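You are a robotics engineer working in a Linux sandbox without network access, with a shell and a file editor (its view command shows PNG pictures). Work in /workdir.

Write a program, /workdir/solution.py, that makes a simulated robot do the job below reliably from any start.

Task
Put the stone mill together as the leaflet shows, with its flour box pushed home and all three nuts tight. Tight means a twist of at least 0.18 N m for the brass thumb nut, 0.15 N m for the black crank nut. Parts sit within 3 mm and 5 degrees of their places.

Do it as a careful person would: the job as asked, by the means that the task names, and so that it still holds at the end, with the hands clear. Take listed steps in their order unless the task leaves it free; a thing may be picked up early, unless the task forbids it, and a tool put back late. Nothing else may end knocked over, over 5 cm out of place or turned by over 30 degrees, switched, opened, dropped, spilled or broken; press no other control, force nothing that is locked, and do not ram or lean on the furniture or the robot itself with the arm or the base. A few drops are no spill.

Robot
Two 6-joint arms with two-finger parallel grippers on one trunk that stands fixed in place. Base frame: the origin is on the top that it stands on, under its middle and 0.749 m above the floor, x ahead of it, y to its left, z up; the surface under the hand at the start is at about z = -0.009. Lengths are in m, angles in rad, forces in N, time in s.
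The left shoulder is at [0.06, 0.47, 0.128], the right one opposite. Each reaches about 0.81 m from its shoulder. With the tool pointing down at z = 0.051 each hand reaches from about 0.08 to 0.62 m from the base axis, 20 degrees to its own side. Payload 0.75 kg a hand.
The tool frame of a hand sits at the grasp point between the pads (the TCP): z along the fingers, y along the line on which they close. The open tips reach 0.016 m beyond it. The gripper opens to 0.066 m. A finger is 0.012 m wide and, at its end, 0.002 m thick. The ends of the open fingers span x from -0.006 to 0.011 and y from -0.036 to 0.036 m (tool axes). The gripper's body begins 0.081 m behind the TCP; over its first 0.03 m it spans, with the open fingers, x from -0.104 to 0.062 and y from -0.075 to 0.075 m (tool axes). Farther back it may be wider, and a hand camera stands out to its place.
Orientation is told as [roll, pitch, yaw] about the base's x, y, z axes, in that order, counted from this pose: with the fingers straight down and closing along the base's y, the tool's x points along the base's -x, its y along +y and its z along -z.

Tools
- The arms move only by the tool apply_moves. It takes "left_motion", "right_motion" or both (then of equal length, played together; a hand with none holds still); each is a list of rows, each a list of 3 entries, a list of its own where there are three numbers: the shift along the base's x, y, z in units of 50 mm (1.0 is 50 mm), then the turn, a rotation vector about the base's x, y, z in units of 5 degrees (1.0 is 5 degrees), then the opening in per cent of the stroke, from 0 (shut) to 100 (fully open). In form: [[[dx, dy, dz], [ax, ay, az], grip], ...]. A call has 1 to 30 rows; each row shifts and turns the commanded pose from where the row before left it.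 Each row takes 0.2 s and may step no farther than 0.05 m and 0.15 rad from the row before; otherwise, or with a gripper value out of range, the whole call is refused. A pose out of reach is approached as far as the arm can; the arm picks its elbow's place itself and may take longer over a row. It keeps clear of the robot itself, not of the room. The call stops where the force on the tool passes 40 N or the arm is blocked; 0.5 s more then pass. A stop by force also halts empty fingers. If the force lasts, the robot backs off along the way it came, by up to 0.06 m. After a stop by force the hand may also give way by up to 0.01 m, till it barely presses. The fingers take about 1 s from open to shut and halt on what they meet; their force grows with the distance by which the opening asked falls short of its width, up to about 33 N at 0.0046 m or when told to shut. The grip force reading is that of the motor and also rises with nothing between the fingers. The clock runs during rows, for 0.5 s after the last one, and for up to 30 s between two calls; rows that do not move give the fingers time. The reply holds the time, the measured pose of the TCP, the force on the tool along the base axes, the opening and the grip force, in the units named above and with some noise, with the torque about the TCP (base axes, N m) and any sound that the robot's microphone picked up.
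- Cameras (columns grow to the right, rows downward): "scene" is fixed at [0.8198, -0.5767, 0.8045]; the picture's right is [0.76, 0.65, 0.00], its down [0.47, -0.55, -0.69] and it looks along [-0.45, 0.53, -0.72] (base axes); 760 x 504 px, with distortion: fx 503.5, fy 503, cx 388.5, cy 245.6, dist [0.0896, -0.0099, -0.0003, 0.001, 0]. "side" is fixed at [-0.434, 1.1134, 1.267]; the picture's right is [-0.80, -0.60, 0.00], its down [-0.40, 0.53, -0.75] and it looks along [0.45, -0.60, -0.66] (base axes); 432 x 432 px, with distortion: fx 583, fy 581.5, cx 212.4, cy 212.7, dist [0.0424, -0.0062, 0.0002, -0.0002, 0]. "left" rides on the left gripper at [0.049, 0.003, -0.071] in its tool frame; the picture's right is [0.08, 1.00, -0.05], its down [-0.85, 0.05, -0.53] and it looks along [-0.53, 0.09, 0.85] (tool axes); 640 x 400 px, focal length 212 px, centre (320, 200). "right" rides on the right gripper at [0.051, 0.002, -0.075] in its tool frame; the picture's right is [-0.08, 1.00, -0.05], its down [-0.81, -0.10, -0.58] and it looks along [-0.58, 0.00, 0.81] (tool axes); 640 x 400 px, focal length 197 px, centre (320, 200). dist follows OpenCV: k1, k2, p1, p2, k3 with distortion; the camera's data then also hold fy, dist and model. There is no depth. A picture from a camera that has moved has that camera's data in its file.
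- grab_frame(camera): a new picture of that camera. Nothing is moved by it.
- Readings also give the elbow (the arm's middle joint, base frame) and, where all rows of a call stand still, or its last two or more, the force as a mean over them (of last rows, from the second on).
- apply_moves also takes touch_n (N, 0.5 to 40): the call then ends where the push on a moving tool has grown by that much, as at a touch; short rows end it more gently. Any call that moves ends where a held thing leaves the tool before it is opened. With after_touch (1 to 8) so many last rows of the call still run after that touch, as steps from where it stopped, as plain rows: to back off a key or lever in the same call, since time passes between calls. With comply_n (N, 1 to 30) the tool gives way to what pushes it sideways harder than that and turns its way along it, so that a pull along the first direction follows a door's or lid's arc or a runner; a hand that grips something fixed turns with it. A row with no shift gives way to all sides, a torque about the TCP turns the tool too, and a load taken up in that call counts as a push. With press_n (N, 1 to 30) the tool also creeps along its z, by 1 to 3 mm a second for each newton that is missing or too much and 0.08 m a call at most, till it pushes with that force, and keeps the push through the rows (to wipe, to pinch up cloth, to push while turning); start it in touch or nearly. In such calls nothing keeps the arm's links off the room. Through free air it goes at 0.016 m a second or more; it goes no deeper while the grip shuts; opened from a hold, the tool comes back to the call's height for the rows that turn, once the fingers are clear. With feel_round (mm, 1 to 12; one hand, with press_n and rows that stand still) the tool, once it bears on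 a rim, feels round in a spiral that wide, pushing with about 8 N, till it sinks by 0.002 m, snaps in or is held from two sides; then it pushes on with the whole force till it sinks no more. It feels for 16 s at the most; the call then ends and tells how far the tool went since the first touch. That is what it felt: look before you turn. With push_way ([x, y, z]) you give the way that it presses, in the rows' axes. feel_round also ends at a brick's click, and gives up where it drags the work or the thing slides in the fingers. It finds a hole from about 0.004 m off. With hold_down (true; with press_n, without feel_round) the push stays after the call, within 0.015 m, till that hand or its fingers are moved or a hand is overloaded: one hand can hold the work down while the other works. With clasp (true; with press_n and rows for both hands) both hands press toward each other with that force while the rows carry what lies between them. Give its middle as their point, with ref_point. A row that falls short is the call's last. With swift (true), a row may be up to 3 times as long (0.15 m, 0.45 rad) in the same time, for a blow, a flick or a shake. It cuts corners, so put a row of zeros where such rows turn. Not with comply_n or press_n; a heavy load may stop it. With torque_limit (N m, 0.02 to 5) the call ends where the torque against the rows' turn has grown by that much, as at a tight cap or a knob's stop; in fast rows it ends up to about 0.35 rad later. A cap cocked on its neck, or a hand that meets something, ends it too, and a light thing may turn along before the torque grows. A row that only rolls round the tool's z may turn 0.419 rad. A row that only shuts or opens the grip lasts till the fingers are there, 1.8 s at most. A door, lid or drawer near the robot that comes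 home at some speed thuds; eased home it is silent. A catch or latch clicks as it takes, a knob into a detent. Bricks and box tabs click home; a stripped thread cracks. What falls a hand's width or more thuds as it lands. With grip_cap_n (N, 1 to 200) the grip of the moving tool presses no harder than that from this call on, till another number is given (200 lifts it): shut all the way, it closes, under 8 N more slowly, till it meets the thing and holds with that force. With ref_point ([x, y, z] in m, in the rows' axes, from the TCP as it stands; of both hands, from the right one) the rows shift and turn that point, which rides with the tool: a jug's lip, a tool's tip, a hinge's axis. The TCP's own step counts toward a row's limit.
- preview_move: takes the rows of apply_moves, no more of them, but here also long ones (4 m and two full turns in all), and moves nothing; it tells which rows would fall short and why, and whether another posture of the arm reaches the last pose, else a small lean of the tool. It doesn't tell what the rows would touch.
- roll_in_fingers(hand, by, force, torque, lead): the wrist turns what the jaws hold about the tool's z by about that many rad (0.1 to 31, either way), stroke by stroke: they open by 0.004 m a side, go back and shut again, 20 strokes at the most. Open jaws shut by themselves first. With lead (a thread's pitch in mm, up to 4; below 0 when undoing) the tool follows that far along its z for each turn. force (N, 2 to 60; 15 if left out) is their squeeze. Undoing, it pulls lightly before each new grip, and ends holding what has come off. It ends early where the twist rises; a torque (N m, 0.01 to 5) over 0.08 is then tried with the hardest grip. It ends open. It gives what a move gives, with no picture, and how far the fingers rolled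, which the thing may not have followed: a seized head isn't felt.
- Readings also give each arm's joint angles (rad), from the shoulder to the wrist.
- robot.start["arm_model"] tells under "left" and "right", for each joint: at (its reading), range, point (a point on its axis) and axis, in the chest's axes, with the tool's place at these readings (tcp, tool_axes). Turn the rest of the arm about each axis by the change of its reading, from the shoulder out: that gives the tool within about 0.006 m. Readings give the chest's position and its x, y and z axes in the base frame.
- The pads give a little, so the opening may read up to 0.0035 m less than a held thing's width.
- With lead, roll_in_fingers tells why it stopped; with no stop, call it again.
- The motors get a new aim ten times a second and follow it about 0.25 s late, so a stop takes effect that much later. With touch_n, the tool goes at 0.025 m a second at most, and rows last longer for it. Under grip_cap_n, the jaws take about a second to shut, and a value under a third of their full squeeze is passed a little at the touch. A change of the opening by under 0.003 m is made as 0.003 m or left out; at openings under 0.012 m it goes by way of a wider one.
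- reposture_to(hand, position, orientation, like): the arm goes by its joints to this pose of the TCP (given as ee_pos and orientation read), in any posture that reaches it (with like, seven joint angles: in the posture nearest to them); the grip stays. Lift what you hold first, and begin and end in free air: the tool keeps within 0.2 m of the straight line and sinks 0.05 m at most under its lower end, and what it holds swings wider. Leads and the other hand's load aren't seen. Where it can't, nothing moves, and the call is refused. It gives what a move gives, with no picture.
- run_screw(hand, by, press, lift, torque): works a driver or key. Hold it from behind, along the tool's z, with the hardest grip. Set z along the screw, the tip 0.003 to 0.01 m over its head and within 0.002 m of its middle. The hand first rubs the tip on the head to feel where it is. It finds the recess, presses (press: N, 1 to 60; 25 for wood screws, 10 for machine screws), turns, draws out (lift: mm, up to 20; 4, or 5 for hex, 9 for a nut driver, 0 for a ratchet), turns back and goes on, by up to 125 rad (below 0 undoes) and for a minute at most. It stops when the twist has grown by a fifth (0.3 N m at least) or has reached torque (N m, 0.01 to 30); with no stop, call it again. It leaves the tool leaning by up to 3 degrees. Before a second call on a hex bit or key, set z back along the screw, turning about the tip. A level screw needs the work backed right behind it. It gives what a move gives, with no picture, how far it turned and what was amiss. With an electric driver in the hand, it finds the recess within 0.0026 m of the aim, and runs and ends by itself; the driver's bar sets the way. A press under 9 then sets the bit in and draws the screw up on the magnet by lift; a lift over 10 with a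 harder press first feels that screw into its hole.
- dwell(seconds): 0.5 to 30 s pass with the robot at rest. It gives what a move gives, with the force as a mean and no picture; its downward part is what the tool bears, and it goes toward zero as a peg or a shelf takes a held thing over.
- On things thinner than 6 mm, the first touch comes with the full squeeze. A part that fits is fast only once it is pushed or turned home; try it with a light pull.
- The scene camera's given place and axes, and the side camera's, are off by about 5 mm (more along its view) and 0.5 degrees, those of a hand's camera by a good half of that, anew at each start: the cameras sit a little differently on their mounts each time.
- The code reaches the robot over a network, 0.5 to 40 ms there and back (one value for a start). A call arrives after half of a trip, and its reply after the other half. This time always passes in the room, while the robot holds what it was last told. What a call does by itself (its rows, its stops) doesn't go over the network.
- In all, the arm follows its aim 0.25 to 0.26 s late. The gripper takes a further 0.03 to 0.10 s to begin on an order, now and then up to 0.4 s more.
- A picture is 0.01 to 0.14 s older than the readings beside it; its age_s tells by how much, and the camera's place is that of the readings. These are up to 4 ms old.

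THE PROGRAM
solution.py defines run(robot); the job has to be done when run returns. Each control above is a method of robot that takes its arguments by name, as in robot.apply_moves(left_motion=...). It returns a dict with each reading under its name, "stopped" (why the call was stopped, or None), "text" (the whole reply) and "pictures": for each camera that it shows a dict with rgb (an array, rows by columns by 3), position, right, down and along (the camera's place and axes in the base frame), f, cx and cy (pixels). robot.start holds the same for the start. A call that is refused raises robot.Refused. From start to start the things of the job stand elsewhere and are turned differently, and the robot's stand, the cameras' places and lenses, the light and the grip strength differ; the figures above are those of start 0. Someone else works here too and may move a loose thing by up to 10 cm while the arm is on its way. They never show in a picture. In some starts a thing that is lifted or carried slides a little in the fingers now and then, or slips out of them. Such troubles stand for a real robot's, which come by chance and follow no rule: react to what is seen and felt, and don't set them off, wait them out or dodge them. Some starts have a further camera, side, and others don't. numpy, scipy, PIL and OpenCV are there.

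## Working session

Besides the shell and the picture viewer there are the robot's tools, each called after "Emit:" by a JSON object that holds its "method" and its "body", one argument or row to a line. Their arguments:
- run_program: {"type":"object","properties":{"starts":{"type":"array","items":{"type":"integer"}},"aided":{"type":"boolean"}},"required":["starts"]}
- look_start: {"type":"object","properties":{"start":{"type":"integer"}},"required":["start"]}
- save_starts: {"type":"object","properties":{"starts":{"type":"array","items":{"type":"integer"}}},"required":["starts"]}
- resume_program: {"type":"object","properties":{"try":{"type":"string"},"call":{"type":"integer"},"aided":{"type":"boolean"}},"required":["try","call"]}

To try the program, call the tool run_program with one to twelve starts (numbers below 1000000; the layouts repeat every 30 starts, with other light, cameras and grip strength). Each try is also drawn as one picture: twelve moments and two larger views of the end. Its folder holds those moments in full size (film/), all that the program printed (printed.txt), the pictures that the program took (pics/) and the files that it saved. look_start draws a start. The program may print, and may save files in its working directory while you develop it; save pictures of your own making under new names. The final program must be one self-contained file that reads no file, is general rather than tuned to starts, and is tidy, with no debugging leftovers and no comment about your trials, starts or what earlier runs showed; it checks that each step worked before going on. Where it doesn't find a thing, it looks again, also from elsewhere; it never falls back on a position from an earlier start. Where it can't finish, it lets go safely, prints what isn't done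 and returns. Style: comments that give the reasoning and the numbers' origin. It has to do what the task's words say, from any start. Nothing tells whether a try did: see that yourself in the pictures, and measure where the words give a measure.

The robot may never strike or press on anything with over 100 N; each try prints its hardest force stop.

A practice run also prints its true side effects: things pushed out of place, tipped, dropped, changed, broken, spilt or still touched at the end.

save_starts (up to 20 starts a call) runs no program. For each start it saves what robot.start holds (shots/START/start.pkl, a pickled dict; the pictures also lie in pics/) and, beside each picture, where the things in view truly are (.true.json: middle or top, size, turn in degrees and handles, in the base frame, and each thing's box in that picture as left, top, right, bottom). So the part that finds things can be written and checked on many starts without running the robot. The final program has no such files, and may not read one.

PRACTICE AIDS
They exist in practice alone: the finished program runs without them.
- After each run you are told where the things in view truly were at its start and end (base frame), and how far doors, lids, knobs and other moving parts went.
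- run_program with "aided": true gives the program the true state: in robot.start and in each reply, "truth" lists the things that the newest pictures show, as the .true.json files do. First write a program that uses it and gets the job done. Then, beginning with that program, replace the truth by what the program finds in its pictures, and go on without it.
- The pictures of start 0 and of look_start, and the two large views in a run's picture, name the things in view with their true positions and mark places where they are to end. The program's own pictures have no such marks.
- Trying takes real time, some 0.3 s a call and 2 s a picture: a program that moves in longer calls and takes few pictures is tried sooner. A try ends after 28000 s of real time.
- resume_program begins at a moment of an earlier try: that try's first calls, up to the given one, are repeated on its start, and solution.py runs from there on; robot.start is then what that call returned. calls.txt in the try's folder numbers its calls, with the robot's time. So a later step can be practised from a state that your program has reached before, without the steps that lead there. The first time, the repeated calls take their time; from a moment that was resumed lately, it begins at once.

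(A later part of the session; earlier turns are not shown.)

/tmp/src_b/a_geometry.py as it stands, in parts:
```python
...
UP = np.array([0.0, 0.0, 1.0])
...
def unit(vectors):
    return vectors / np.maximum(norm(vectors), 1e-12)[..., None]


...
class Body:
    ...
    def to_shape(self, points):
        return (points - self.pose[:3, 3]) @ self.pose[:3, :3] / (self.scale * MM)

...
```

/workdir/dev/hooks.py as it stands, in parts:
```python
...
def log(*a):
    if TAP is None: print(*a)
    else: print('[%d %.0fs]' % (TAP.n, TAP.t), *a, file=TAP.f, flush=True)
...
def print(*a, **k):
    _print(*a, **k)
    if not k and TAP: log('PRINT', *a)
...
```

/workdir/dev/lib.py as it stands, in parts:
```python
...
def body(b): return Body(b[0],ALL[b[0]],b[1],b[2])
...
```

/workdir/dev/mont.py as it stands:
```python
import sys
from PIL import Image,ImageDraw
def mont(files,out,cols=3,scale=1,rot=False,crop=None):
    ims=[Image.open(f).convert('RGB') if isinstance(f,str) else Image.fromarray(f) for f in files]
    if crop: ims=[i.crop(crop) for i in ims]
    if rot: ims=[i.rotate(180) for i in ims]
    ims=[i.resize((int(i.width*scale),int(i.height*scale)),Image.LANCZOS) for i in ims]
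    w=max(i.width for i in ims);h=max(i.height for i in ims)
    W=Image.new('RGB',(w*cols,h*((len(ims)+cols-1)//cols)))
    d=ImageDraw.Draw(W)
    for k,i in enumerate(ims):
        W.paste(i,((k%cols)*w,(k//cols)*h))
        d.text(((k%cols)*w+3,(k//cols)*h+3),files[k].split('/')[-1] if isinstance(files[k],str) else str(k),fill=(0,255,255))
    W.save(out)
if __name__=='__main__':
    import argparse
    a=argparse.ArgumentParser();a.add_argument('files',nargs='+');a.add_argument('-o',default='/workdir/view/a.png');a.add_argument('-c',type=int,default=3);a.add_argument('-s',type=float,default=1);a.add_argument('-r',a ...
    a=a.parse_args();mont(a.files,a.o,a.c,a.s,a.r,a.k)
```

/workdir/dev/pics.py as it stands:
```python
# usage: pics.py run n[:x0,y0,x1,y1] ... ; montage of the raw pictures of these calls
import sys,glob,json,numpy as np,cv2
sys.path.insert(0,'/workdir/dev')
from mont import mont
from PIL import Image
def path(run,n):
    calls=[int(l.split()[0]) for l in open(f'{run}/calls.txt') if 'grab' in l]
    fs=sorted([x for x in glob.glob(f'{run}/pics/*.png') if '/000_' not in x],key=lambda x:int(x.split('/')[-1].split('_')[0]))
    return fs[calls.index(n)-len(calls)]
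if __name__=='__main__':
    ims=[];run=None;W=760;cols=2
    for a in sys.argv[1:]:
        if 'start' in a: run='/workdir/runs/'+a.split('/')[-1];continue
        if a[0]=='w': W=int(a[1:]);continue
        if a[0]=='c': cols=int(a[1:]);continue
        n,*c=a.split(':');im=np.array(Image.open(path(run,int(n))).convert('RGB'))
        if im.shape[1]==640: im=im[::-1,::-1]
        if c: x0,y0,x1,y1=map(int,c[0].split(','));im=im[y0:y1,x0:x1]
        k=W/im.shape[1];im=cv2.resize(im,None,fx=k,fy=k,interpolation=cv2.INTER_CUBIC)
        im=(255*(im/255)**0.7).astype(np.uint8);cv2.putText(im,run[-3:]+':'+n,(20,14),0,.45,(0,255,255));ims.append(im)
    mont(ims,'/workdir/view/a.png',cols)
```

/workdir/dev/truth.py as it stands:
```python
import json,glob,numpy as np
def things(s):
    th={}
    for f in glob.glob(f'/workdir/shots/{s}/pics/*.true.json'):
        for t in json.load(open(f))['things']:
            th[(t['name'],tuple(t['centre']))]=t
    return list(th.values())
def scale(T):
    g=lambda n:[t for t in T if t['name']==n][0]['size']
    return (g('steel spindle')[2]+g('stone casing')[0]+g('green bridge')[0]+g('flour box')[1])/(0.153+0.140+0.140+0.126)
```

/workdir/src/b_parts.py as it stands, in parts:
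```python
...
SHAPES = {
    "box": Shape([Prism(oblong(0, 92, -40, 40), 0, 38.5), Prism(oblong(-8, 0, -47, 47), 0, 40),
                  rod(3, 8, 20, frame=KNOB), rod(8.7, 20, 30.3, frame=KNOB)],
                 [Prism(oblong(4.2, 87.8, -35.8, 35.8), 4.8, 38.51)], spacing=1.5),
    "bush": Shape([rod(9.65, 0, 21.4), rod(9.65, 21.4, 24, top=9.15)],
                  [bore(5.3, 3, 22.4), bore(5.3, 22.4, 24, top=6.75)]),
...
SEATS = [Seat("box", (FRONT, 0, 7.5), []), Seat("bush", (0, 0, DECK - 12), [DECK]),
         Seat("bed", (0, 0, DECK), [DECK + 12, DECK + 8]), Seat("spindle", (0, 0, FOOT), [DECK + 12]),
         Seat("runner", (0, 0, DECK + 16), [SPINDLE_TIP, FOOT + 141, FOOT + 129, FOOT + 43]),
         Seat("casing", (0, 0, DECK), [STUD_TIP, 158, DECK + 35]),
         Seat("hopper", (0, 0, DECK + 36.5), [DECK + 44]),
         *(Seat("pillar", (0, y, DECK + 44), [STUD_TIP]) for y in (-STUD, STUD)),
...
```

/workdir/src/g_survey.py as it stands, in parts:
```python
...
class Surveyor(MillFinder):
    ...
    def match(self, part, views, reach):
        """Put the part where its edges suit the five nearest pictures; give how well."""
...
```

```bash
cd /workdir && cat > dev/partbias.py <<'E'
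from lib import *
import re
R={}
for r in sorted(sum((glob.glob('runs/%s_*'%a) for a in sys.argv[1:]),[])):
    try: V,_=pickle.load(open(r+'/log.pkl','rb'))
    except Exception: continue
    for l in open(r+'/out.log'):
        m=re.match(r'\[(\d+) .*EASE ([a-z ]+) True \d+ \[([^\]]*)\] (.*)',l)
        if not m: continue
        n=int(m[1]);est=np.array(m[3].split(),float);v=[v for v in V if v['n']<=n][-1]
        B=body(v['mill'][0]);eye=B.to_shape(v['pose'][:3,3])
        seat=min((s for s in SEATS if s.name==m[2]),key=lambda s:abs(s.place[1]-est[1]))
        e=est[:3]-[*seat.place[:2],seat.rest-1.5*seat.screwed];s=unit(eye-est[:3]-SHAPES[m[2]].middle);h=unit(s*[1,1,0])
        R.setdefault(m[2],[]).append([e@h,e@np.cross(UP,h),e[2],e@s])
for k,v in R.items(): print('%-10s'%k,len(v),'toward,side,up,along: median',np.median(v,0),'sd',np.std(v,0))
E
python dev/partbias.py 029 030; python dev/mont.py runs/030_start219/ov/129*hold.jpg runs/030_start226/ov/131[0-9]hold.jpg -c 3 -s 1.0;  python dev/pics.py 030_start219 1289:220,60,420,260 1295:220,60,420,260 030_start226 1319:220,60,420,260 w500 c3
```

```text
bush       20 toward,side,up,along: median [ 0.06 -0.19  0.5   0.5 ] sd [0.41 0.28 1.57 0.44]
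bed        19 toward,side,up,along: median [0.12 0.07 0.2  0.22] sd [0.33 0.25 0.15 0.22]
spindle    16 toward,side,up,along: median [-0.85 -0.21  0.1  -0.65] sd [1.44 0.33 0.7  1.23]
runner     14 toward,side,up,along: median [0.22 0.   0.15 0.79] sd [1.02 0.96 3.9  2.89]
casing     15 toward,side,up,along: median [ 0.31 -0.02  0.5   0.57] sd [0.37 0.42 0.43 0.42]
hopper     14 toward,side,up,along: median [-0.55 -0.07  1.3   0.26] sd [0.26 0.52 0.35 0.31]
pillar     26 toward,side,up,along: median [0.25 0.01 0.65 1.36] sd [1.47 0.48 2.38 1.32]
bridge     13 toward,side,up,along: median [ 0.11 -0.04  1.    0.9 ] sd [0.54 0.42 0.99 1.  ]
thumb nut  34 toward,side,up,along: median [ 1.42 -0.08  1.9   2.21] sd [1.25 0.76 1.21 1.24]
crank      10 toward,side,up,along: median [-0.5  -0.54  0.65 -0.05] sd [0.9  0.53 1.32 0.96]
crank nut  10 toward,side,up,along: median [-0.48 -0.23 -0.1  -0.49] sd [0.88 0.55 1.07 1.06]Traceback (most recent call last):
  File "/workdir/dev/pics.py", line 16, in <module>
    n,*c=a.split(':');im=np.array(Image.open(path(run,int(n))).convert('RGB'))
                                             ~~~~^^^^^^^^^^^^
  File "/workdir/dev/pics.py", line 9, in path
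    return fs[calls.index(n)-len(calls)]
              ~~~~~~~~~~~^^^
ValueError: 1289 is not in list
```

View /workdir/view/a.png

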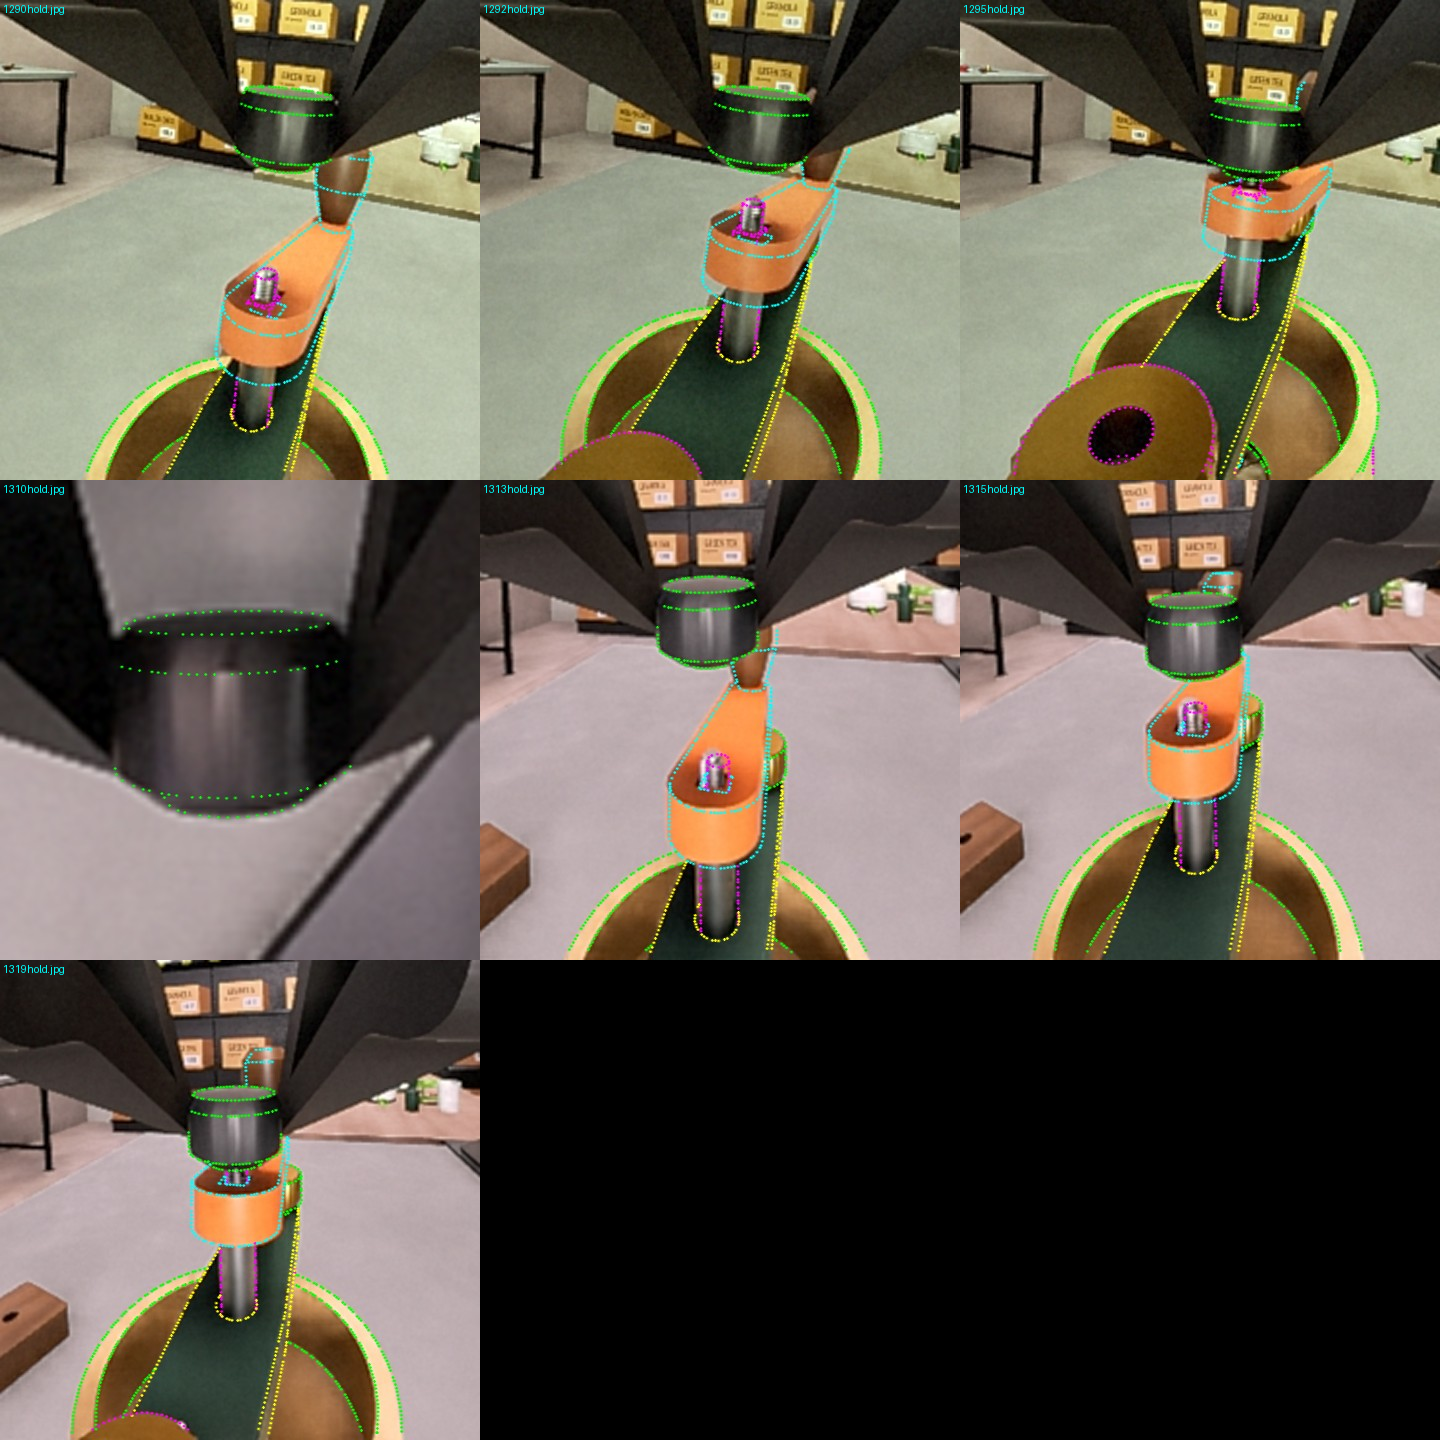

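```bash
cd /workdir && sed -n '/^\[912 /,/^\[1075 /p' runs/030_start224/out.log | grep -v "settle\|anchor" | cut -c1-200; grep STOP runs/030_start224/out.log | cut -c1-150; tail -12 runs/030_start224/out.log | cut -c1-200
```

```text
[912 1769s]   hold sup 0.90 n 124 [ 0.8  0.1 -0.5  0.2  1.4 -0.1] w 27.0
[912 1769s] DROPPING thumb nut
[916 1776s] PRINT At the thumb nut: the thumb nut slipped out of the fingers.
[934 1800s] IDENT 5 1/1 thumb nut:1
[943 1822s] WAYUP thumb nut [ 549.   -403.     -2.29] [0. 0. 1.] [([0.548, -0.399, -0.001], -176.0, 0, [-0.009, 0.007]), ([0.43, 0.202, -0.001], 48.0, 0, [-0.009, 0.007])]
[943 1822s] REACH thumb nut right cost 3.0 tilt -20 w 27 [ 549.   -403.    -10.14] -> [404.58 -38.61 160.94]
[947 1833s]   spot thumb nut sup 0.72 n 137 [ 0.8  1.9  0.7 -0.   0.  -0.7] z 0.7 
[949 1834s]   spot thumb nut sup 0.65 n 149 [-0.1 -0.1 -0.  -0.1  0.  -0.3] z 0.7 
[955 1840s]   hold sup 0.89 n 122 [ 0.2  0.1 -0.3  0.   1.1 -0. ] w 26.6
[958 1845s]   hold sup 0.78 n 123 [ 0.4  0.  -0.4  0.2  0.4 -0. ] w 26.6
[960 1846s]   hold sup 0.79 n 125 [ 0.4  0.  -0.5 -0.   0.3 -0. ] w 26.6
[962 1851s]     to [ -0.  171.1] err [-0.5 -1.3  2.2  0.2 -0.1 -0.2] F [12. 14.  3.] 
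[963 1854s]     to [ -0.  169.3] err [ 0.8  1.3  3.9  0.4 -0.4  0.1] F [-1. -2.  7.] 
[964 1854s]   hold sup 0.76 n 121 [ 0.3  0.2 -0.2 -0.5 -3.   0.1] w 26.3
[964 1854s]  EASE thumb nut True 3 [  0.1 -55.5 173.7   2.6  -2.5  29.9] [([-2.5, -53.5, 171.2], -151, 6)]
[965 1855s]     to [  0.1 179.4] err [ 0.  -0.8 -5.1 -0.7  0.4 -0.1] F [-14. -14.  -8.] 
[966 1856s]     to [  0.1 173.7] err [ 0.1  0.2  0.1 -0.1  0.2 -0.2] F [18. 18.  5.] 
[966 1856s]  LIFTS False
[969 1858s]  SEEN thumb nut 1 0.26 [ -0.5 -56.6 172.5  -1.7  -1.8  30.3] [([1.4, -39.2, 159.7], 164, 90)]
[977 1871s]  SEEN thumb nut 2 0.28 [  0.4 -55.5 175.8   9.6   2.2  29.7] [([1.4, -39.2, 159.7], 164, 90)]
[977 1871s] PRINT At the thumb nut: the thumb nut isn't where it was.
[983 1880s]  SEEN thumb nut 2 0.22 [  1.2 -55.8 170.1  -0.9   4.5  29.9] [([1.4, -39.2, 159.7], 164, 90)]
[1008 1914s] IDENT 7 1/1 thumb nut:512^90
[1018 1942s] WAYUP thumb nut [-87.   223.     3.15] [-0.98  0.17  0.  ] [([0.406, -0.021, 0.177], 164.0, 90, [0.157, 0.196]), ([0.43, 0.202, -0.001], 48.0, 0, [-0.009, 0.007])]
[1018 1942s] REACH thumb nut left cost 3.7 tilt 40 w 27 [432.   201.   -10.14] -> [404.58 -38.61 160.94]
[1024 1970s]   spot thumb nut sup 0.88 n 107 [ 1.8  0.6  0.3 -0.   0.  -0.1] z 0.3 
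[1026 1972s]   spot thumb nut sup 0.87 n 116 [ 0.   0.3 -0.2 -0.  -0.   0.4] z 0.1 
[1033 1978s]   hold sup 0.90 n 119 [-0.  -0.1  0.3  0.1  0.8  0. ] w 26.3
[1037 1984s]   hold sup 0.80 n 121 [-0.3 -0.   0.1  0.1 -0.7  0.1] w 26.3
[1039 1986s]   hold sup 0.83 n 120 [ 0.  -0.  -0.   0.1 -0.   0.1] w 26.3
[1045 1993s]     to [ -0.  174.5] err [-1.  -2.3 -3.2 -0.2  0.4  0.1] F [  9. -12.  19.] 
[1046 1996s]     to [ -0.  167.5] err [-1.7 -0.6  4.3 -0.6 -0.3 -0.2] F [ 16. -18.   7.] 
[1047 1996s]   hold sup 0.49 n 128 [ 2.4  0.  -2.6 -0.   2.   0. ] w 26.3
[1048 1999s]     to [ -0.  171.4] err [-0.1 -3.5  4.2 -0.9 -0.   0.3] F [-11.   8.   5.] 
[1049 2000s]     to [ -0.3 179.4] err [ 1.1  1.1 -2.8  0.3 -0.1  0.1] F [ 6. -8. -4.] 
[1050 2000s]   hold sup 0.44 n 127 [ 0.5 -0.1 -0.8  0.1  0.3  0.1] w 26.3
[1051 2003s]     to [ -0.3 171.4] err [ 1.8 -1.3  2.9 -0.7 -0.2  0.1] F [-5.  4.  9.] 
[1052 2006s]     to [ -0.3 169.9] err [ 1.8 -1.2  4.5 -1.  -0.1  0.3] F [ 3. -4. 13.] 
[1053 2007s]     to [  0.  178.2] err [ 1.2 -0.4 -4.1  0.1  0.1  0. ] F [-13.  15.   2.] 
[1054 2007s]   hold sup 0.54 n 128 [ 0.2  0.  -0.3 -0.1  0.2  0. ] w 26.3
[1055 2011s]     to [  0. 171.] err [-2.3  0.6  5.3 -0.8 -0.3 -0.2] F [ 16. -19.   7.] 
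[1056 2012s]     to [  0.4 180.1] err [-1.2 -1.8 -4.3  0.1  0.5  0.1] F [-14.  14.   2.] 
[1057 2012s]   hold sup 0.55 n 127 [-0.1 -0.  -0.2 -0.  -0.9  0.1] w 26.3
[1058 2015s]     to [  0.4 171.2] err [-2.3  0.   5.4 -0.6 -0.1  0.1] F [ 16. -18.   8.] 
[1059 2016s]     to [ -0.8 180.4] err [ 0.5 -1.3 -4.7  0.2  0.4 -0. ] F [-13.  14.   1.] 
[1060 2016s]   hold sup 0.54 n 126 [-0.   0.  -0.1 -0.1 -0.4  0. ] w 26.3
[1061 2020s]     to [ -0.8 170.7] err [-2.3  1.6  6.3 -0.3 -0.1 -0.1] F [ 11. -12.   6.] 
[1062 2020s]     to [  0.7 180.8] err [-0.6 -1.1 -5.1  0.1  0.5 -0. ] F [-15.  13.   1.] 
[1063 2020s]   hold sup 0.78 n 142 [ -4.1   0.1   1.4  -0.1 -19.6  -0.1] w 26.3
[1064 2024s]     to [  0.7 166.9] err [ 0.3  1.5  4.6 -0.1  0.   0.3] F [ 14. -15.   4.] 
[1065 2027s]     to [  0.7 166.5] err [ 0.2  1.4  4.9 -0.6  0.2  0.1] F [-2. 10. 16.] 
[1066 2027s]   hold sup 0.81 n 148 [ 1.1  0.  -0.8 -0.2 -1.8 -0.2] w 26.3
[1066 2027s]  EASE thumb nut True 22 [  0.7 -54.4 174.3   1.3   0.5   0. ] [([-2.4, -32.5, 161.6], 168, 90), ([-3.4, -55.4, 173.1], 46, 0)]
[1067 2028s]     to [  0.7 180.1] err [-0.   0.  -5.9  0.3 -0.1  0.2] F [ 4. -6. -9.] 
[1068 2029s]     to [  0.7 174.3] err [-0.1 -0.   0.  -0.2  0.1  0.1] F [ 8. -6.  8.] 
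[1068 2029s]  LIFTS False
[1071 2031s]  SEEN thumb nut 1 0.77 [  0.3 -56.  171.9   0.5   2.1  -0.3] [([-2.4, -32.5, 161.6], 168, 90), ([-3.4, -55.4, 173.1], 46, 0)]
[1075 2040s] SCREW thumb nut right arc 127.5 tilt 30 [ -0.  -56.  171.9   0.    0.    0. ]
[278 652s]    STOP apply_moves stopped in row 10 (left hand): the force on the tool passed its limit at 40 N (the readings are from after the stop); t
[282 658s]    STOP apply_moves stopped in row 7 (left hand): the force on the tool passed its limit at 40 N (the readings are from after the stop); th
[288 669s]    STOP apply_moves stopped in row 7 (left hand): the force on the tool passed its limit at 40 N (the readings are from after the stop); th
[292 674s]    STOP apply_moves stopped in row 4 (left hand): the force on the tool passed its limit at 40 N (the readings are from after the stop); th
[295 678s]    STOP apply_moves stopped in row 4 (left hand): the force on the tool passed its limit at 40 N (the readings are from after the stop); th
[767 1525s]    STOP apply_moves stopped in row 2 (right hand): the force on the tool passed its limit at 43 N (the readings are from after the stop); 
[769 1527s]    STOP apply_moves stopped in row 2 (right hand): the force on the tool passed its limit at 44 N (the readings are from after the stop); 
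[772 1530s]    STOP apply_moves stopped in row 2 (right hand): the force on the tool passed its limit at 42 N (the readings are from after the stop); 
[774 1531s]    STOP apply_moves stopped in row 2 (right hand): the force on the tool passed its limit at 44 N (the readings are from after the stop); 
[776 1534s]    STOP apply_moves stopped in row 10 (right hand): the force on the tool passed its limit at 40 N (the readings are from after the stop);
[1222 2342s]    STOP apply_moves stopped in row 8 (right hand): the torque grew by the amount asked; the commanded pose is now the measured one
[1523 2868s] PRINT At the thumb nut: the thumb nut isn't where it was.
[1536 2887s] IDENT 3 1/1 thumb nut:384^90
[1545 2910s] WAYUP thumb nut [ 298.   -708.     -2.29] [0. 0. 1.] [([0.409, -0.001, 0.177], 161.0, 90, [0.16, 0.194]), ([0.401, -0.038, 0.17], -75.0, 0, [0.163, 0.178])]
[1545 2910s] REACH thumb nut right cost 4.3 tilt 40 w 27 [ 298.   -708.    -10.14] -> [404.22  78.58 160.94]
[1549 2921s]   spot thumb nut None [0. 0. 0. 0. 0. 0.] z 0.0 [([0.409, -0.001, 0.177], 161.0, 90, [0.16, 0.194]), ([0.401, -0.038, 0.17], -75.0, 0, [0.163, 0.178])]
[1549 2921s] PRINT At the thumb nut: the thumb nut isn't where it was.
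[1565 2943s] IDENT 4 0/1
[1626 3048s] IDENT 23 0/1
[1665 3157s] IDENT 34 0/1
[1812 3382s] IDENT 48 0/1
[1812 3382s] PRINT Stopped, since this is nowhere to be seen: thumb nut. Not done: thumb nut, crank, crank nut.
[1812 3382s] cpu 831.258348269
```

```bash
cd /workdir && grep -v "settle\|anchor\|    to " runs/030_start216/out.log | cut -c1-260; for r in 226 228; do grep -B2 "STOP.*force" runs/030_start$r/out.log | cut -c1-170; done
```

```text
[0 0s] /workdir/runs/030_start216 ['bush', 'hopper', 'crank nut']
[0 0s] ===== box
[20 22s] LEAFLET [(array([586.66, 447.62]), -92)] [([0.595, 0.431], -92.0)]
[104 282s] MILL [398.51  86.27  -9.95] yaw 1.1 scale 1.0483 20 [1.051] [-2]
[104 282s] LEAFLET [(array([605.04, 425.74]), -92)] [([0.595, 0.431], -92.0)]
[152 373s] IDENT 34 13/14 block:6 bush:6 bed:8 runner:3 casing:6 hopper:5 pillar:6 pillar:7 bridge:4 thumb nut:8 thumb nut:6 crank:4 crank nut:6
[190 463s] IDENT 45 14/14 block:6 box:32 bush:6 bed:8 runner:3 casing:5 hopper:5 pillar:6 pillar:7 bridge:4 thumb nut:6 thumb nut:8 crank:5 crank nut:8
[190 463s] STATE bearings cpu 209 ['329644']
[190 463s] REACH box left cost 2.0 tilt -10 w 13 [351.47 381.42  -9.95] -> [306.8   84.54  -2.09]
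[194 498s]   spot box sup 0.61 n 659 [ 1.4 -1.7 -0.5 -0.1 -0.   1.1] z -0.5 
[196 500s]   spot box sup 0.60 n 630 [ 0.3  0.  -0.  -0.1  0.   0. ] z -0.5 
[201 505s] PRINT At the box: the box isn't where it was.
[217 527s] IDENT 4 0/1
[269 623s] IDENT 20 1/1 box:33
[269 623s] REACH box left cost 2.0 tilt -10 w 13 [349.47 376.42  -9.95] -> [306.8   84.54  -2.09]
[273 646s]   spot box sup 0.61 n 657 [ 2.3 -0.5 -0.3 -0.1 -0.   1.2] z -0.3 
[275 648s]   spot box sup 0.60 n 629 [-0.   0.2  0.2 -0.  -0.  -0.2] z -0.1 
[280 653s] PRINT At the box: the box isn't where it was.
[293 672s] IDENT 3 0/1
[347 770s] IDENT 20 0/1
[394 893s] IDENT 34 0/1
[553 1126s] IDENT 52 0/1
[553 1126s] PRINT Stopped, since this is nowhere to be seen: box. Not done: box, bush, bed, spindle, runner, casing, hopper, pillar, pillar, bridge, thumb nut, thumb nut, crank, crank nut.
[553 1126s] cpu 415.024925867
[304 628s]     to [-45.4   8.3] err [-1.9 -0.9 -0.3 -0.1  0.3  0.2] F [-16.   2.  -1.] push 12
[305 630s]     to [-42.8   8.3] err [-0.2 -0.8  0.9 -0.3  0.1 -0. ] F [-27.  20.   1.] push 15
[306 632s]    STOP apply_moves stopped in row 6 (left hand): the force on the tool passed its limit at 40 N (the readings are from after the stop); the commanded pose is 
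[307 633s]     to [-35.7   8.3] err [-4.7 -0.5  0.4 -0.1  0.1  0. ] F [ 1. -4.  0.] push 15
[309 635s]    STOP apply_moves stopped in row 5 (left hand): the force on the tool passed its limit at 40 N (the readings are from after the stop); the commanded pose is 
--
[672 1266s]   hold sup 0.74 n 11 [ 5.2  0.4 -6.1  0.2  1.3  0.3] w 17.8
[673 1268s]     to [  0.8 132.9] err [ 0.7 11.2 10.8  1.1 -1.  -0.8] F [-7. 25. 28.] 
[674 1270s]    STOP apply_moves stopped in row 3 (left hand): the force on the tool passed its limit at 48 N (the readings are from after the stop); the commanded pose is
--
[676 1271s]   anchor [ 0.1  0.3  0.4 -0.2  0.   0. ]
[676 1271s]   hold sup 0.79 n 11 [ -5.6   0.1 -11.2   0.   11.6   0.2] w 17.8
[678 1274s]    STOP apply_moves stopped in row 6 (left hand): the force on the tool passed its limit at 56 N (the readings are from after the stop); the commanded pose is
--
[862 1570s]   hold sup 0.77 n 113 [-0.   0.   0.1 -0.   0.1 -0. ] w 24.2
[865 1574s]   settle 3 [ 0.5 -0.6 -0.6 -0.1 -0.  -0.1]
[866 1575s]    STOP apply_moves stopped in row 6 (right hand): the force on the tool passed its limit at 40 N (the readings are from after the stop); the commanded pose i
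[163 410s]   settle 1 [ 0.2 -0.1 -0.4  0.3  0.2 -0.1]
[168 414s]   settle 5 [ 2.4  0.8  1.9 -0.5 -0.   0.9]
[173 418s]    STOP apply_moves stopped in row 1 (left hand): the force on the tool passed its limit at 40 N (the readings are from after the stop); the commanded pose is 
--
[177 422s]   hold sup 0.75 n 303 [ 1.2  0.5 -1.4 -0.5  2.3  0.8] w 24.5
[181 435s]   hold sup 0.73 n 302 [-0.1 -0.   0.  -0.5 -0.3 -0.1] w 24.5
[184 439s]    STOP apply_moves stopped in row 1 (left hand): the force on the tool passed its limit at 53 N (the readings are from after the stop); the commanded pose is 
```

```bash
cd /workdir && sed -n '/^\[640 /,/^\[700 /p' runs/030_start226/out.log | grep -v "settle\|anchor" | cut -c1-170 | head -70; sed -n '/^\[15[0-9] .*REACH/,/^\[19[0-9] /p' runs/030_start228/out.log | cut -c1-170;  sed -n '/^\[26[0-9] /,/^\[299 /p;/^\[75[0-9] /,/^\[78[0-9] /p' runs/030_start224/out.log | grep -v "anchor" | cut -c1-130 | head -90
```

```text
[640 1221s]   hold sup 0.78 n 116 [-0.4 -0.   0.2  0.  -0.1  0.2] w 17.9
[643 1228s]   hold sup 0.81 n 115 [-0.   0.   0.   0.1 -0.1  0.2] w 17.9
[645 1230s]   hold sup 0.80 n 117 [ 0.1 -0.  -0.   0.1  0.   0.2] w 17.9
[647 1234s]     to [  0.  170.3] err [-0.5  0.1  0.5  0.  -0.1 -0.1] F [ 15. -15.   5.] 
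[648 1237s]     to [  0.  166.8] err [-0.2 -0.1 -1.   0.  -0.1  0. ] F [ 8. -8.  6.] 
[649 1238s]     to [  0.  153.8] err [-0.  -0.2  0.4 -0.2 -0.1 -0. ] F [-6.  6.  0.] 
[650 1240s]     to [  0.  142.2] err [ 0.3 -0.5  1.4 -0.2  0.  -0. ] F [ 2. -4.  7.] 
[651 1242s]     to [  0.  131.7] err [ 0.  -0.8  2.  -0.2 -0.1  0.2] F [ 2. -2.  8.] 
[652 1244s]     to [  0.  121.8] err [ 0.2 -0.8  0.6 -0.1 -0.  -0.1] F [ 1. -2.  7.] 
[653 1245s]     to [  0.  112.5] err [ 0.  -0.8  1.4 -0.1  0.1  0. ] F [ 2. -2.  7.] 
[654 1248s]     to [  0. 110.] err [-0.2 -0.7 -0.4  0.1 -0.1  0. ] F [ 4. -5.  8.] 
[655 1248s]   hold sup 0.40 n 8 [-2.   0.1 -9.4  0.3  5.6 -0.2] w 17.9
[656 1250s]     to [  0.  112.5] err [ 0.8 -0.7  6.6 -0.3 -0.7  0. ] F [ 14. -14.   4.] 
[657 1251s]     to [ -0.3 123.4] err [ 0.5 -0.5  0.1 -0.2 -0.4 -0.2] F [-7.  3. -8.] 
[658 1251s]   hold sup 0.89 n 6 [-0.5 -0.2 -8.4  0.1 12.  -0.1] w 17.8
[659 1253s]     to [ -0.3 119. ] err [ 0.8 -0.6 14.4 -0.6 -1.5 -0.2] F [ 12. -11.  10.] 
[660 1254s]     to [  0.1 138.2] err [ 0.2  1.2 -0.2  0.3 -0.2 -0. ] F [-14.  10.  -3.] 
[661 1254s]   hold sup 0.85 n 11 [ 0.8 -0.1  0.2  0.  -0.2 -0. ] w 17.8
[662 1256s]     to [  0.1 125.7] err [ 0.2  1.6  5.5 -0.1 -0.2  0. ] F [ 1.  7. 15.] 
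[663 1258s]     to [  0.  119.5] err [ 0.5  0.8 11.8 -0.3 -0.8 -0.1] F [ 0.  3. 21.] 
[664 1258s]     to [  0.4 135.9] err [-0.2  0.6 -1.9  0.4 -0.1 -0.1] F [-14.  11.  -3.] 
[665 1258s]   hold sup 0.64 n 7 [-0.5 -0.  -0.2  0.   0.2 -0. ] w 17.8
[666 1260s]     to [  0.4 122.8] err [ 0.5  0.9  8.6  0.  -0.6 -0.4] F [ 3.  2. 19.] 
[667 1262s]     to [  0.  119.8] err [ 0.9  1.3 12.3 -0.4 -1.3 -0.5] F [ 6.  2. 23.] 
[668 1263s]     to [ -0.8 136.7] err [ 0.7  1.7 -2.8  0.5 -0.3 -0.4] F [-15.  12.  -4.] 
[669 1263s]   hold sup 0.79 n 7 [-2.9  0.1 -6.9 -0.   3.1  0. ] w 17.8
[670 1265s]     to [ -0.8 128.9] err [ 1.6  2.8 15.4 -0.3 -1.8 -0.7] F [ 2.  4. 26.] 
[671 1266s]     to [  0.8 149.1] err [-0.2  3.5 -4.1  0.6 -0.1 -0.1] F [-16.  17.  -2.] 
[672 1266s]   hold sup 0.74 n 11 [ 5.2  0.4 -6.1  0.2  1.3  0.3] w 17.8
[673 1268s]     to [  0.8 132.9] err [ 0.7 11.2 10.8  1.1 -1.  -0.8] F [-7. 25. 28.] 
[674 1270s]    STOP apply_moves stopped in row 3 (left hand): the force on the tool passed its limit at 48 N (the readings are from after the stop); the commanded pose is
[675 1271s]     to [ -0.3 148.3] err [ 1.2  9.5 -4.   1.4 -0.2 -0.5] F [ 8. -6.  3.] 
[676 1271s]   hold sup 0.79 n 11 [ -5.6   0.1 -11.2   0.   11.6   0.2] w 17.8
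[678 1274s]    STOP apply_moves stopped in row 6 (left hand): the force on the tool passed its limit at 56 N (the readings are from after the stop); the commanded pose is
[679 1275s]     to [ -0.3 144.6] err [ 0.6 13.4 26.2  3.8 -1.6 -0.6] F [-7.  4. -2.] 
[681 1278s]     to [ -0.5 176.1] err [ 1.6  3.4 -1.6  0.7 -0.2  0.1] F [-14.  19.   2.] 
[682 1278s]   hold sup 0.40 n 16 [ 4.9 -1.5  7.6 -0.7 -1.  -1.2] w 14.6
[683 1280s]     to [ -0.5 154.2] err [-0.7 -0.4  1.3 -0.1 -0.2 -0.1] F [ 1. -3.  5.] 
[684 1281s]     to [  0.  143.5] err [-1.  -1.1  0.3  0.2 -0.1 -0.6] F [ 2. -2.  6.] 
[685 1283s]     to [  0.  131.8] err [-0.5 -2.1 12.  -0.7 -0.4 -0.4] F [-1.  2. 16.] 
[686 1284s]     to [  1.1 148.4] err [-2.1 -1.4 -4.   0.3  0.2 -0.2] F [ -0.  -4. -11.] 
[687 1284s]   hold sup 0.00 n 0 [0. 0. 0. 0. 0. 0.] w 14.4
[688 1286s]     to [  1.1 131.6] err [-1.1 -2.  12.1 -0.6 -0.2 -0.1] F [-0.  1. 20.] 
[689 1287s]     to [ -1.2 148.3] err [ 0.3 -0.9 -4.1  0.2  0.1  0.1] F [ 14. -15.  -8.] 
[690 1287s]   hold sup 0.83 n 8 [ 3.2 -0.6 -2.2 -0.4  0.2 -0.4] w 14.4
[691 1289s]     to [ -1.2 129.9] err [ 0.1  1.  11.8 -0.6 -0.   0.2] F [-7.  6. 14.] 
[692 1290s]     to [  0.6 146.3] err [-1.4  2.8 -4.   0.7  0.2 -0.3] F [-19.  20.  -1.] 
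[693 1290s]   hold sup 0.00 n 0 [0. 0. 0. 0. 0. 0.] w 14.4
[693 1290s]  EASE pillar False 47 [  -1.3  -53.6  142.4   -0.6    0.3 -135.3] [([0.0, -56.0, 117.8], -18, 1)]
[705 1310s]  SEEN pillar 2 0.75 [   0.7  -55.9  110.5    1.3    0.8 -134.5] [([0.0, -56.0, 110.5], -19, 0)]
[705 1310s] STATE before pillar cpu 280 ['471756']
[705 1310s] ===== pillar
[705 1310s] REACH pillar left cost 3.4 tilt -20 w 19 [558.   120.    -8.28] -> [413.22 127.71  96.06]
[709 1322s]   spot pillar sup 0.72 n 121 [ 1.9  0.3 -1.3  0.  -0.  -1.5] z -1.3 
[711 1324s]   spot pillar sup 0.78 n 134 [-0.   0.3  0.2  0.   0.  -0.8] z -1.1 
[718 1330s]   hold sup 0.86 n 115 [-0.2 -0.1 -0.3  0.2  0.2  0.2] w 17.9
[721 1335s]   hold sup 0.78 n 114 [ 0.1 -0.   0.3 -0.1  0.2  0.2] w 17.8
[723 1337s]   hold sup 0.79 n 111 [-0.1  0.   0.1 -0.   0.   0.1] w 17.8
[725 1341s]     to [  0.  172.2] err [-0.9  0.4 -2.4  0.4  0.4  0.3] F [-7.  4. -1.] 
[726 1344s]     to [  0.  165.7] err [ 0.  -0.3 -0.6 -0.1  0.1 -0.2] F [11. -8.  2.] 
[727 1346s]     to [  0.  153.1] err [ 0.1 -0.3  1.3  0.1 -0.2 -0. ] F [12. -9.  5.] 
[728 1348s]     to [  0.  142.5] err [ 0.1 -0.3  0.4  0.1 -0.2 -0.1] F [ 2. -1.  6.] 
[729 1350s]     to [  0. 131.] err [-0.2 -0.3  0.4 -0.1 -0.1 -0.2] F [ 2. -2.  6.] 
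[730 1351s]     to [  0.  119.4] err [-0.1 -0.5  1.1 -0.2 -0.1 -0. ] F [ 1. -1.  7.] 
[731 1353s]     to [  0.  112.5] err [-0.2 -0.6  0.9 -0.2 -0.1  0.1] F [ 2. -2.  7.] 
[732 1356s]     to [ -0.  109.5] err [-0.6 -0.2  0.3  0.1  0.  -0.1] F [-5.  3.  2.] 
[733 1356s]   hold sup 0.71 n 101 [ 2.1  0.3 -1.2  0.1  2.4  0. ] w 17.8
[733 1356s]  EASE pillar True 9 [ -0.4  58.9 110.    0.4   2.4 -75.1] [([0.0, -56.0, 110.5], -19, 0), ([-0.2, 56.3, 110.5], -139, 1)]
[736 1360s]  SEEN pillar 1 0.63 [  0.2  57.9 109.    1.6   2.3 -75.4] [([0.0, -56.0, 110.5], -19, 0), ([-0.2, 56.3, 110.5], -139, 0)]
[736 1360s] STATE before bridge cpu 286 ['471756']
[155 368s] REACH bridge left cost 5.0 tilt 20 w 25 [306.   174.    -6.31] -> [120.   245.    -6.31]
[160 407s]   spot bridge sup 0.67 n 344 [ 0.9 -0.4 -1.  -0.  -0.  -2.2] z -1.0 
[161 408s]   settle 1 [-0.2  0.2  0.2  0.3  0.1 -0.1]
[162 408s]   spot bridge sup 0.69 n 395 [ 0.   0.3 -0.1 -0.   0.   0.1] z -1.2 
[163 410s]   settle 1 [ 0.2 -0.1 -0.4  0.3  0.2 -0.1]
[168 414s]   settle 5 [ 2.4  0.8  1.9 -0.5 -0.   0.9]
[173 418s]    STOP apply_moves stopped in row 1 (left hand): the force on the tool passed its limit at 40 N (the readings are from after the stop); the commanded pose is 
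[173 418s]   settle 5 [ 3.   1.9  2.  -0.4 -0.   1.2]
[177 422s]   hold sup 0.75 n 303 [ 1.2  0.5 -1.4 -0.5  2.3  0.8] w 24.5
[181 435s]   hold sup 0.73 n 302 [-0.1 -0.   0.  -0.5 -0.3 -0.1] w 24.5
[184 439s]    STOP apply_moves stopped in row 1 (left hand): the force on the tool passed its limit at 53 N (the readings are from after the stop); the commanded pose is 
[187 442s] REACH thumb nut left cost 3.1 tilt 0 w 25 [205.   167.    -6.31] -> [190.   315.    -6.31]
[191 448s]   spot thumb nut sup 0.61 n 115 [-0.5  0.5 -1.5 -0.  -0.  -0.6] z -1.5 
[263 633s]   spot box sup 0.78 n 564 [-0.4  0.1  0.   0.   0.1  0.9] z 9.5 
[264 635s]   settle 1 [-0.1 -0.2  1.   0.   0.   0.1]
[265 635s]   spot box sup 0.75 n 570 [-0.3  0.2 -0.2 -0.   0.1 -0.1] z 9.3 
[266 636s]   settle 1 [-0.4  0.4  1.   0.  -0.1  0.1]
[267 637s]   settle 1 [-0.1  0.3 -1.6 -0.   0.  -0.1]
[268 638s]   settle 1 [-0.4  0.8 -1.4  0.3  0.2 -0. ]
[270 639s]   hold sup 0.68 n 542 [ 0.  -0.1  0.  -0.1 -0.   0.5] w 17.8
[271 641s]     to [-90.2   8.3] err [-3.2  0.7  0.2 -0.1  0.4  0.3] F [-10.  17.   0.] push 0
[272 643s]     to [-90.    8.3] err [-3.1  0.2  0.1  0.2  0.5  0.2] F [-14.  19.   0.] push 3
[273 644s]     to [-89.5   8.3] err [-3.3 -1.1  0.1 -0.   0.4  0.3] F [-16.  14.   4.] push 6
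[274 645s]     to [-89.2   8.3] err [-3.5 -1.3  0.1  0.   0.4  0.2] F [-13.   3.   6.] push 9
[275 647s]     to [-89.3   8.3] err [-3.3 -1.5  0.2 -0.   0.4  0.2] F [-16.   6.  -1.] push 12
[276 648s]     to [-89.2   8.3] err [ 0.  -0.7  0.7 -0.1  0.1 -0. ] F [-17.   2.  -2.] push 15
[277 650s]     to [-83.    8.3] err [-0.1 -1.9  1.6 -0.3 -0.2  0.1] F [-26.  20.   0.] push 15
[278 652s]    STOP apply_moves stopped in row 10 (left hand): the force on the tool passed its limit at 40 N (the readings are fro
[279 654s]     to [-74.2   8.3] err [-6.2 -1.7  0.7  0.2 -0.  -0.1] F [ 3. -6.  4.] push 15
[281 657s]     to [-74.2   8.3] err [-0.  -1.8  1.8 -0.4 -0.2 -0.1] F [-25.  16.   1.] push 15
[282 658s]    STOP apply_moves stopped in row 7 (left hand): the force on the tool passed its limit at 40 N (the readings are from
[283 660s]     to [-65.3   8.3] err [-7.6 -1.2  0.8 -0.1  0.1 -0.2] F [ 4. -5.  2.] push 15
[285 662s]     to [-67.8   8.3] err [ 1.  -1.3  1.2 -0.1 -0.1 -0.4] F [-25.  17.   2.] push 15
[286 665s]     to [-58.4   8.3] err [ 2.1 -0.4  0.9 -0.1 -0.3  0.1] F [-26.  20.  -1.] push 15
[287 668s]     to [-46.5   8.3] err [ 0.1 -0.1  0.2  0.2  0.1 -0.1] F [-27.  22.   1.] push 13
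[288 669s]    STOP apply_moves stopped in row 7 (left hand): the force on the tool passed its limit at 40 N (the readings are from
[289 671s]     to [-36.4   8.3] err [-10.5   0.2  -0.2   0.4   0.5  -0.3] F [ 2. -2.  3.] push 11
[291 673s]     to [-43.2   8.3] err [-1.3  0.1 -0.6  0.2  0.2 -0.1] F [-12.  -3.   4.] push 14
[292 674s]    STOP apply_moves stopped in row 4 (left hand): the force on the tool passed its limit at 40 N (the readings are from
[293 676s]     to [-39.4   8.3] err [-5.2  0.4 -0.6  0.2  0.2 -0.1] F [-0.  2. -0.] push 14
[295 678s]    STOP apply_moves stopped in row 4 (left hand): the force on the tool passed its limit at 40 N (the readings are from
[296 679s]     to [-41.3   8.3] err [-2.7  0.5 -0.5  0.3  0.2 -0.5] F [0. 1. 0.] push 17
[298 681s]     to [-43.8   8.3] err [ 0.   0.8 -0.3  0.4  0.1 -0.5] F [ 6. -8. -2.] 
[298 681s]  SLIDE False [-43.7   0.7   8.    0.4   0.1  -0.5]
[309 697s]  SEEN box 2 0.52 [-51.1  -1.2   8.3  -0.4   0.5  -0.5] [([-23.3, 0.1, 9.7], -90, 0)]
[309 697s] STATE before bush cpu 213 ['488388']
[309 697s] ===== bush
[309 697s] REACH bush left cost 5.2 tilt -30 w 21 [ 276.   -146.    -10.14] -> [260.   350.   -10.14]
[314 716s]   spot bush sup 0.69 n 188 [ 1.5 -0.7 -0.5 -0.  -0.   0.6] z -0.5 
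[315 718s]   settle 1 [-0.1  0.1 -1.4  0.3  0.1 -0.3]
[316 718s]   spot bush sup 0.64 n 194 [-0.  -0.2 -0.   0.  -0.  -0.4] z -0.6 
[317 719s]   settle 1 [ 0.4  0.   0.5  0.1 -0.1  0.3]
[318 720s]   settle 1 [ 0.4  0.4  1.8  0.1 -0.1  0.3]
[319 721s]   settle 1 [ 0.5  0.6 -1.1  0.1 -0.1  0.2]
[322 724s]   hold sup 0.64 n 157 [-0.6 -0.1  0.8  0.3  0.3 -0.2] w 20.0
[326 732s]   hold sup 0.60 n 155 [-0.1 -0.   0.1  0.1 -0.4 -0. ] w 20.0
[330 737s] REACH bush left cost 4.0 tilt -10 w 21 [260.   350.   -10.14] -> [404.4   19.99  45.84]
[335 747s]   spot bush sup 0.72 n 172 [-1.3 -1.9  0.1  0.  -0.  -1. ] z 0.1 
[336 748s]   settle 1 [-0.2  0.9  0.7  0.1 -0.2 -0.1]
[337 748s]   spot bush sup 0.76 n 185 [ 0.1  0.   0.1  0.  -0.   0.7] z 0.2 
[340 751s]   settle 3 [ 0.3  0.3  1.1 -0.  -0.3 -0.3]
[341 752s]   settle 1 [-0.8 -0.1 -0.2 -0.1  0.2 -0.4]
[342 752s]   settle 1 [-0.3 -0.1 -0.2  0.   0.2 -0.2]
[345 755s]   hold sup 0.77 n 170 [-0.6 -0.   0.9 -0.1 -0.  -0. ] w 19.6
[349 763s]   hold sup 0.77 n 167 [ 0.1 -0.   0.2  0.1  0.5 -0. ] w 19.6
[351 764s]   hold sup 0.77 n 166 [ 0. -0. -0.  0.  0.  0.] w 19.6
[352 766s]   settle 1 [-0.5 -0.2 -1.6 -0.1 -0.  -0.2]
[353 769s]     to [-0. 64.] err [-0.4 -0.6 -0.6  0.1  0.1  0.1] F [ 2. -2.  4.] 
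[354 772s]     to [-0.  59.4] err [ 0.2 -0.4 -2.9 -0.1 -0.1  0.1] F [ 8. -8.  3.] 
[355 775s]     to [ 0.  52.7] err [ 0.3 -0.6  1.2 -0.  -0.1  0.1] F [-2.  0.  6.] 
[356 775s]   hold sup 0.73 n 135 [ 0.2 -0.1 -0.2  0.1  0.1 -0. ] w 19.6
[356 775s]  EASE bush True 4 [  0.1  -0.4  53.5  -0.1   0.  150.1] [([-3.2, 1.0, 54.6], 21, 1)]
[359 778s]  SEEN bush 1 0.65 [ -0.6   0.4  54.8   0.3  -0.9 149.8] [([-3.2, 1.0, 54.6], 21, 0)]
[359 778s] STATE before bed cpu 225 ['488388']
[359 778s] ===== bed
[359 778s] REACH bed right cost 5.3 tilt 0 w 61 [ 454.   -250.    -10.14] -> [ 260.   -420.    -10.14]
[366 793s]   spot bed sup 0.64 n 334 [-0.7 -0.1  0.1 -0.1 -0.1 34.7] z 0.1 
[366 793s] PRINT At the bed: the bed lies otherwise than planned.
[366 793s] REACH bed right cost 5.3 tilt 0 w 61 [ 453.26 -250.11  -10.  ] -> [ 260.   -420.    -10.14]
[369 800s]   spot bed sup 0.67 n 326 [ 0.  -0.3  0.  -0.  -0.2 -0.1] z 0.2 
[371 804s]   settle 2 [ 0.7  0.8  1.6  0.2 -0.3 -0. ]
[372 804s]   spot bed sup 0.68 n 368 [ 0.2  0.1  0.1 -0.  -0.1  0.1] z 0.3 
[373 806s]   settle 1 [-0.7  0.4  0.5  0.2 -0.2  0. ]
[374 808s]   settle 1 [-0.8  0.2 -0.4 -0.   0.1  0.2]
[375 808s]   settle 1 [-0.   0.1  0.4 -0.  -0.1 -0.2]
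[378 811s]   hold sup 0.64 n 376 [ 0.   0.1  0.3 -0.3  0.   0.1] w 59.6
[381 815s]   hold sup 0.61 n 378 [-0.1  0.   0.1 -0.1 -0.2  0.2] w 59.6
[385 821s] REACH bed right cost 4.4 tilt 40 w 61 [ 260.   -420.    -10.14] -> [404.4   19.99  58.4 ]
[388 826s]   spot bed sup 0.60 n 281 [-0.6  0.8  1.2 -0.  -0.   0.3] z 1.2 
[389 829s]   settle 1 [-0.2  0.8 -0.5  0.1 -0.  -0.2]
[390 829s]   spot bed sup 0.62 n 337 [ 0.   0.1 -0.  -0.   0.   0.2] z 1.2 
[391 832s]   settle 1 [ 0.1  0.2 -0.5  0.2 -0.  -0.3]
[392 833s]   settle 1 [ 0.1  0.7  0.2  0.2 -0.1 -0.1]
[393 834s]   settle 1 [ 0.3  0.8 -0.3  0.2 -0.  -0.2]
[396 837s]   hold sup 0.66 n 362 [-0.1  0.1  0.5  0.1  0.9 -0.3] w 60.3
[400 849s]   hold sup 0.62 n 364 [-0.1 -0.   0.2  0.1 -0.   0.1] w 60.3
[402 850s]   hold sup 0.63 n 360 [-0.   0.1 -0.1 -0.4 -0.4 -0.2] w 60.3
[403 852s]   settle 1 [-0.6 -0.3 -2.2 -0.2  0.3 -0.1]
[404 855s]     to [-0.  75.4] err [-0.8 -0.7  1.7  0.1  0.1 -0.1] F [-2. -3.  3.] 
[405 858s]     to [-0. 73.] err [-0.3 -0.3 -0.3 -0.1  0.1 -0.1] F [ -7. -16.  -1.] 
[406 861s]     to [-0.  68.7] err [-0.5 -0.2  0.2 -0.   0.2 -0.2] F [-5. -9.  2.] 
[407 864s]     to [ 0.  64.8] err [-0.5 -0.4  1.4 -0.1 -0.1 -0.1] F [ -6. -11.   3.] 
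[408 867s]     to [ 0.  62.5] err [-0.4 -0.2  3.7 -0.2 -0.2  0.4] F [ -8. -14.   6.] 
```

```bash
cd /workdir && python dev/mont.py runs/030_start216/ov/019[46]spot.jpg $(ls runs/030_start226/ov/06[5-7]*hold.jpg | tail -7) -c 3 -s 1.0
```

```text
(no output)
```

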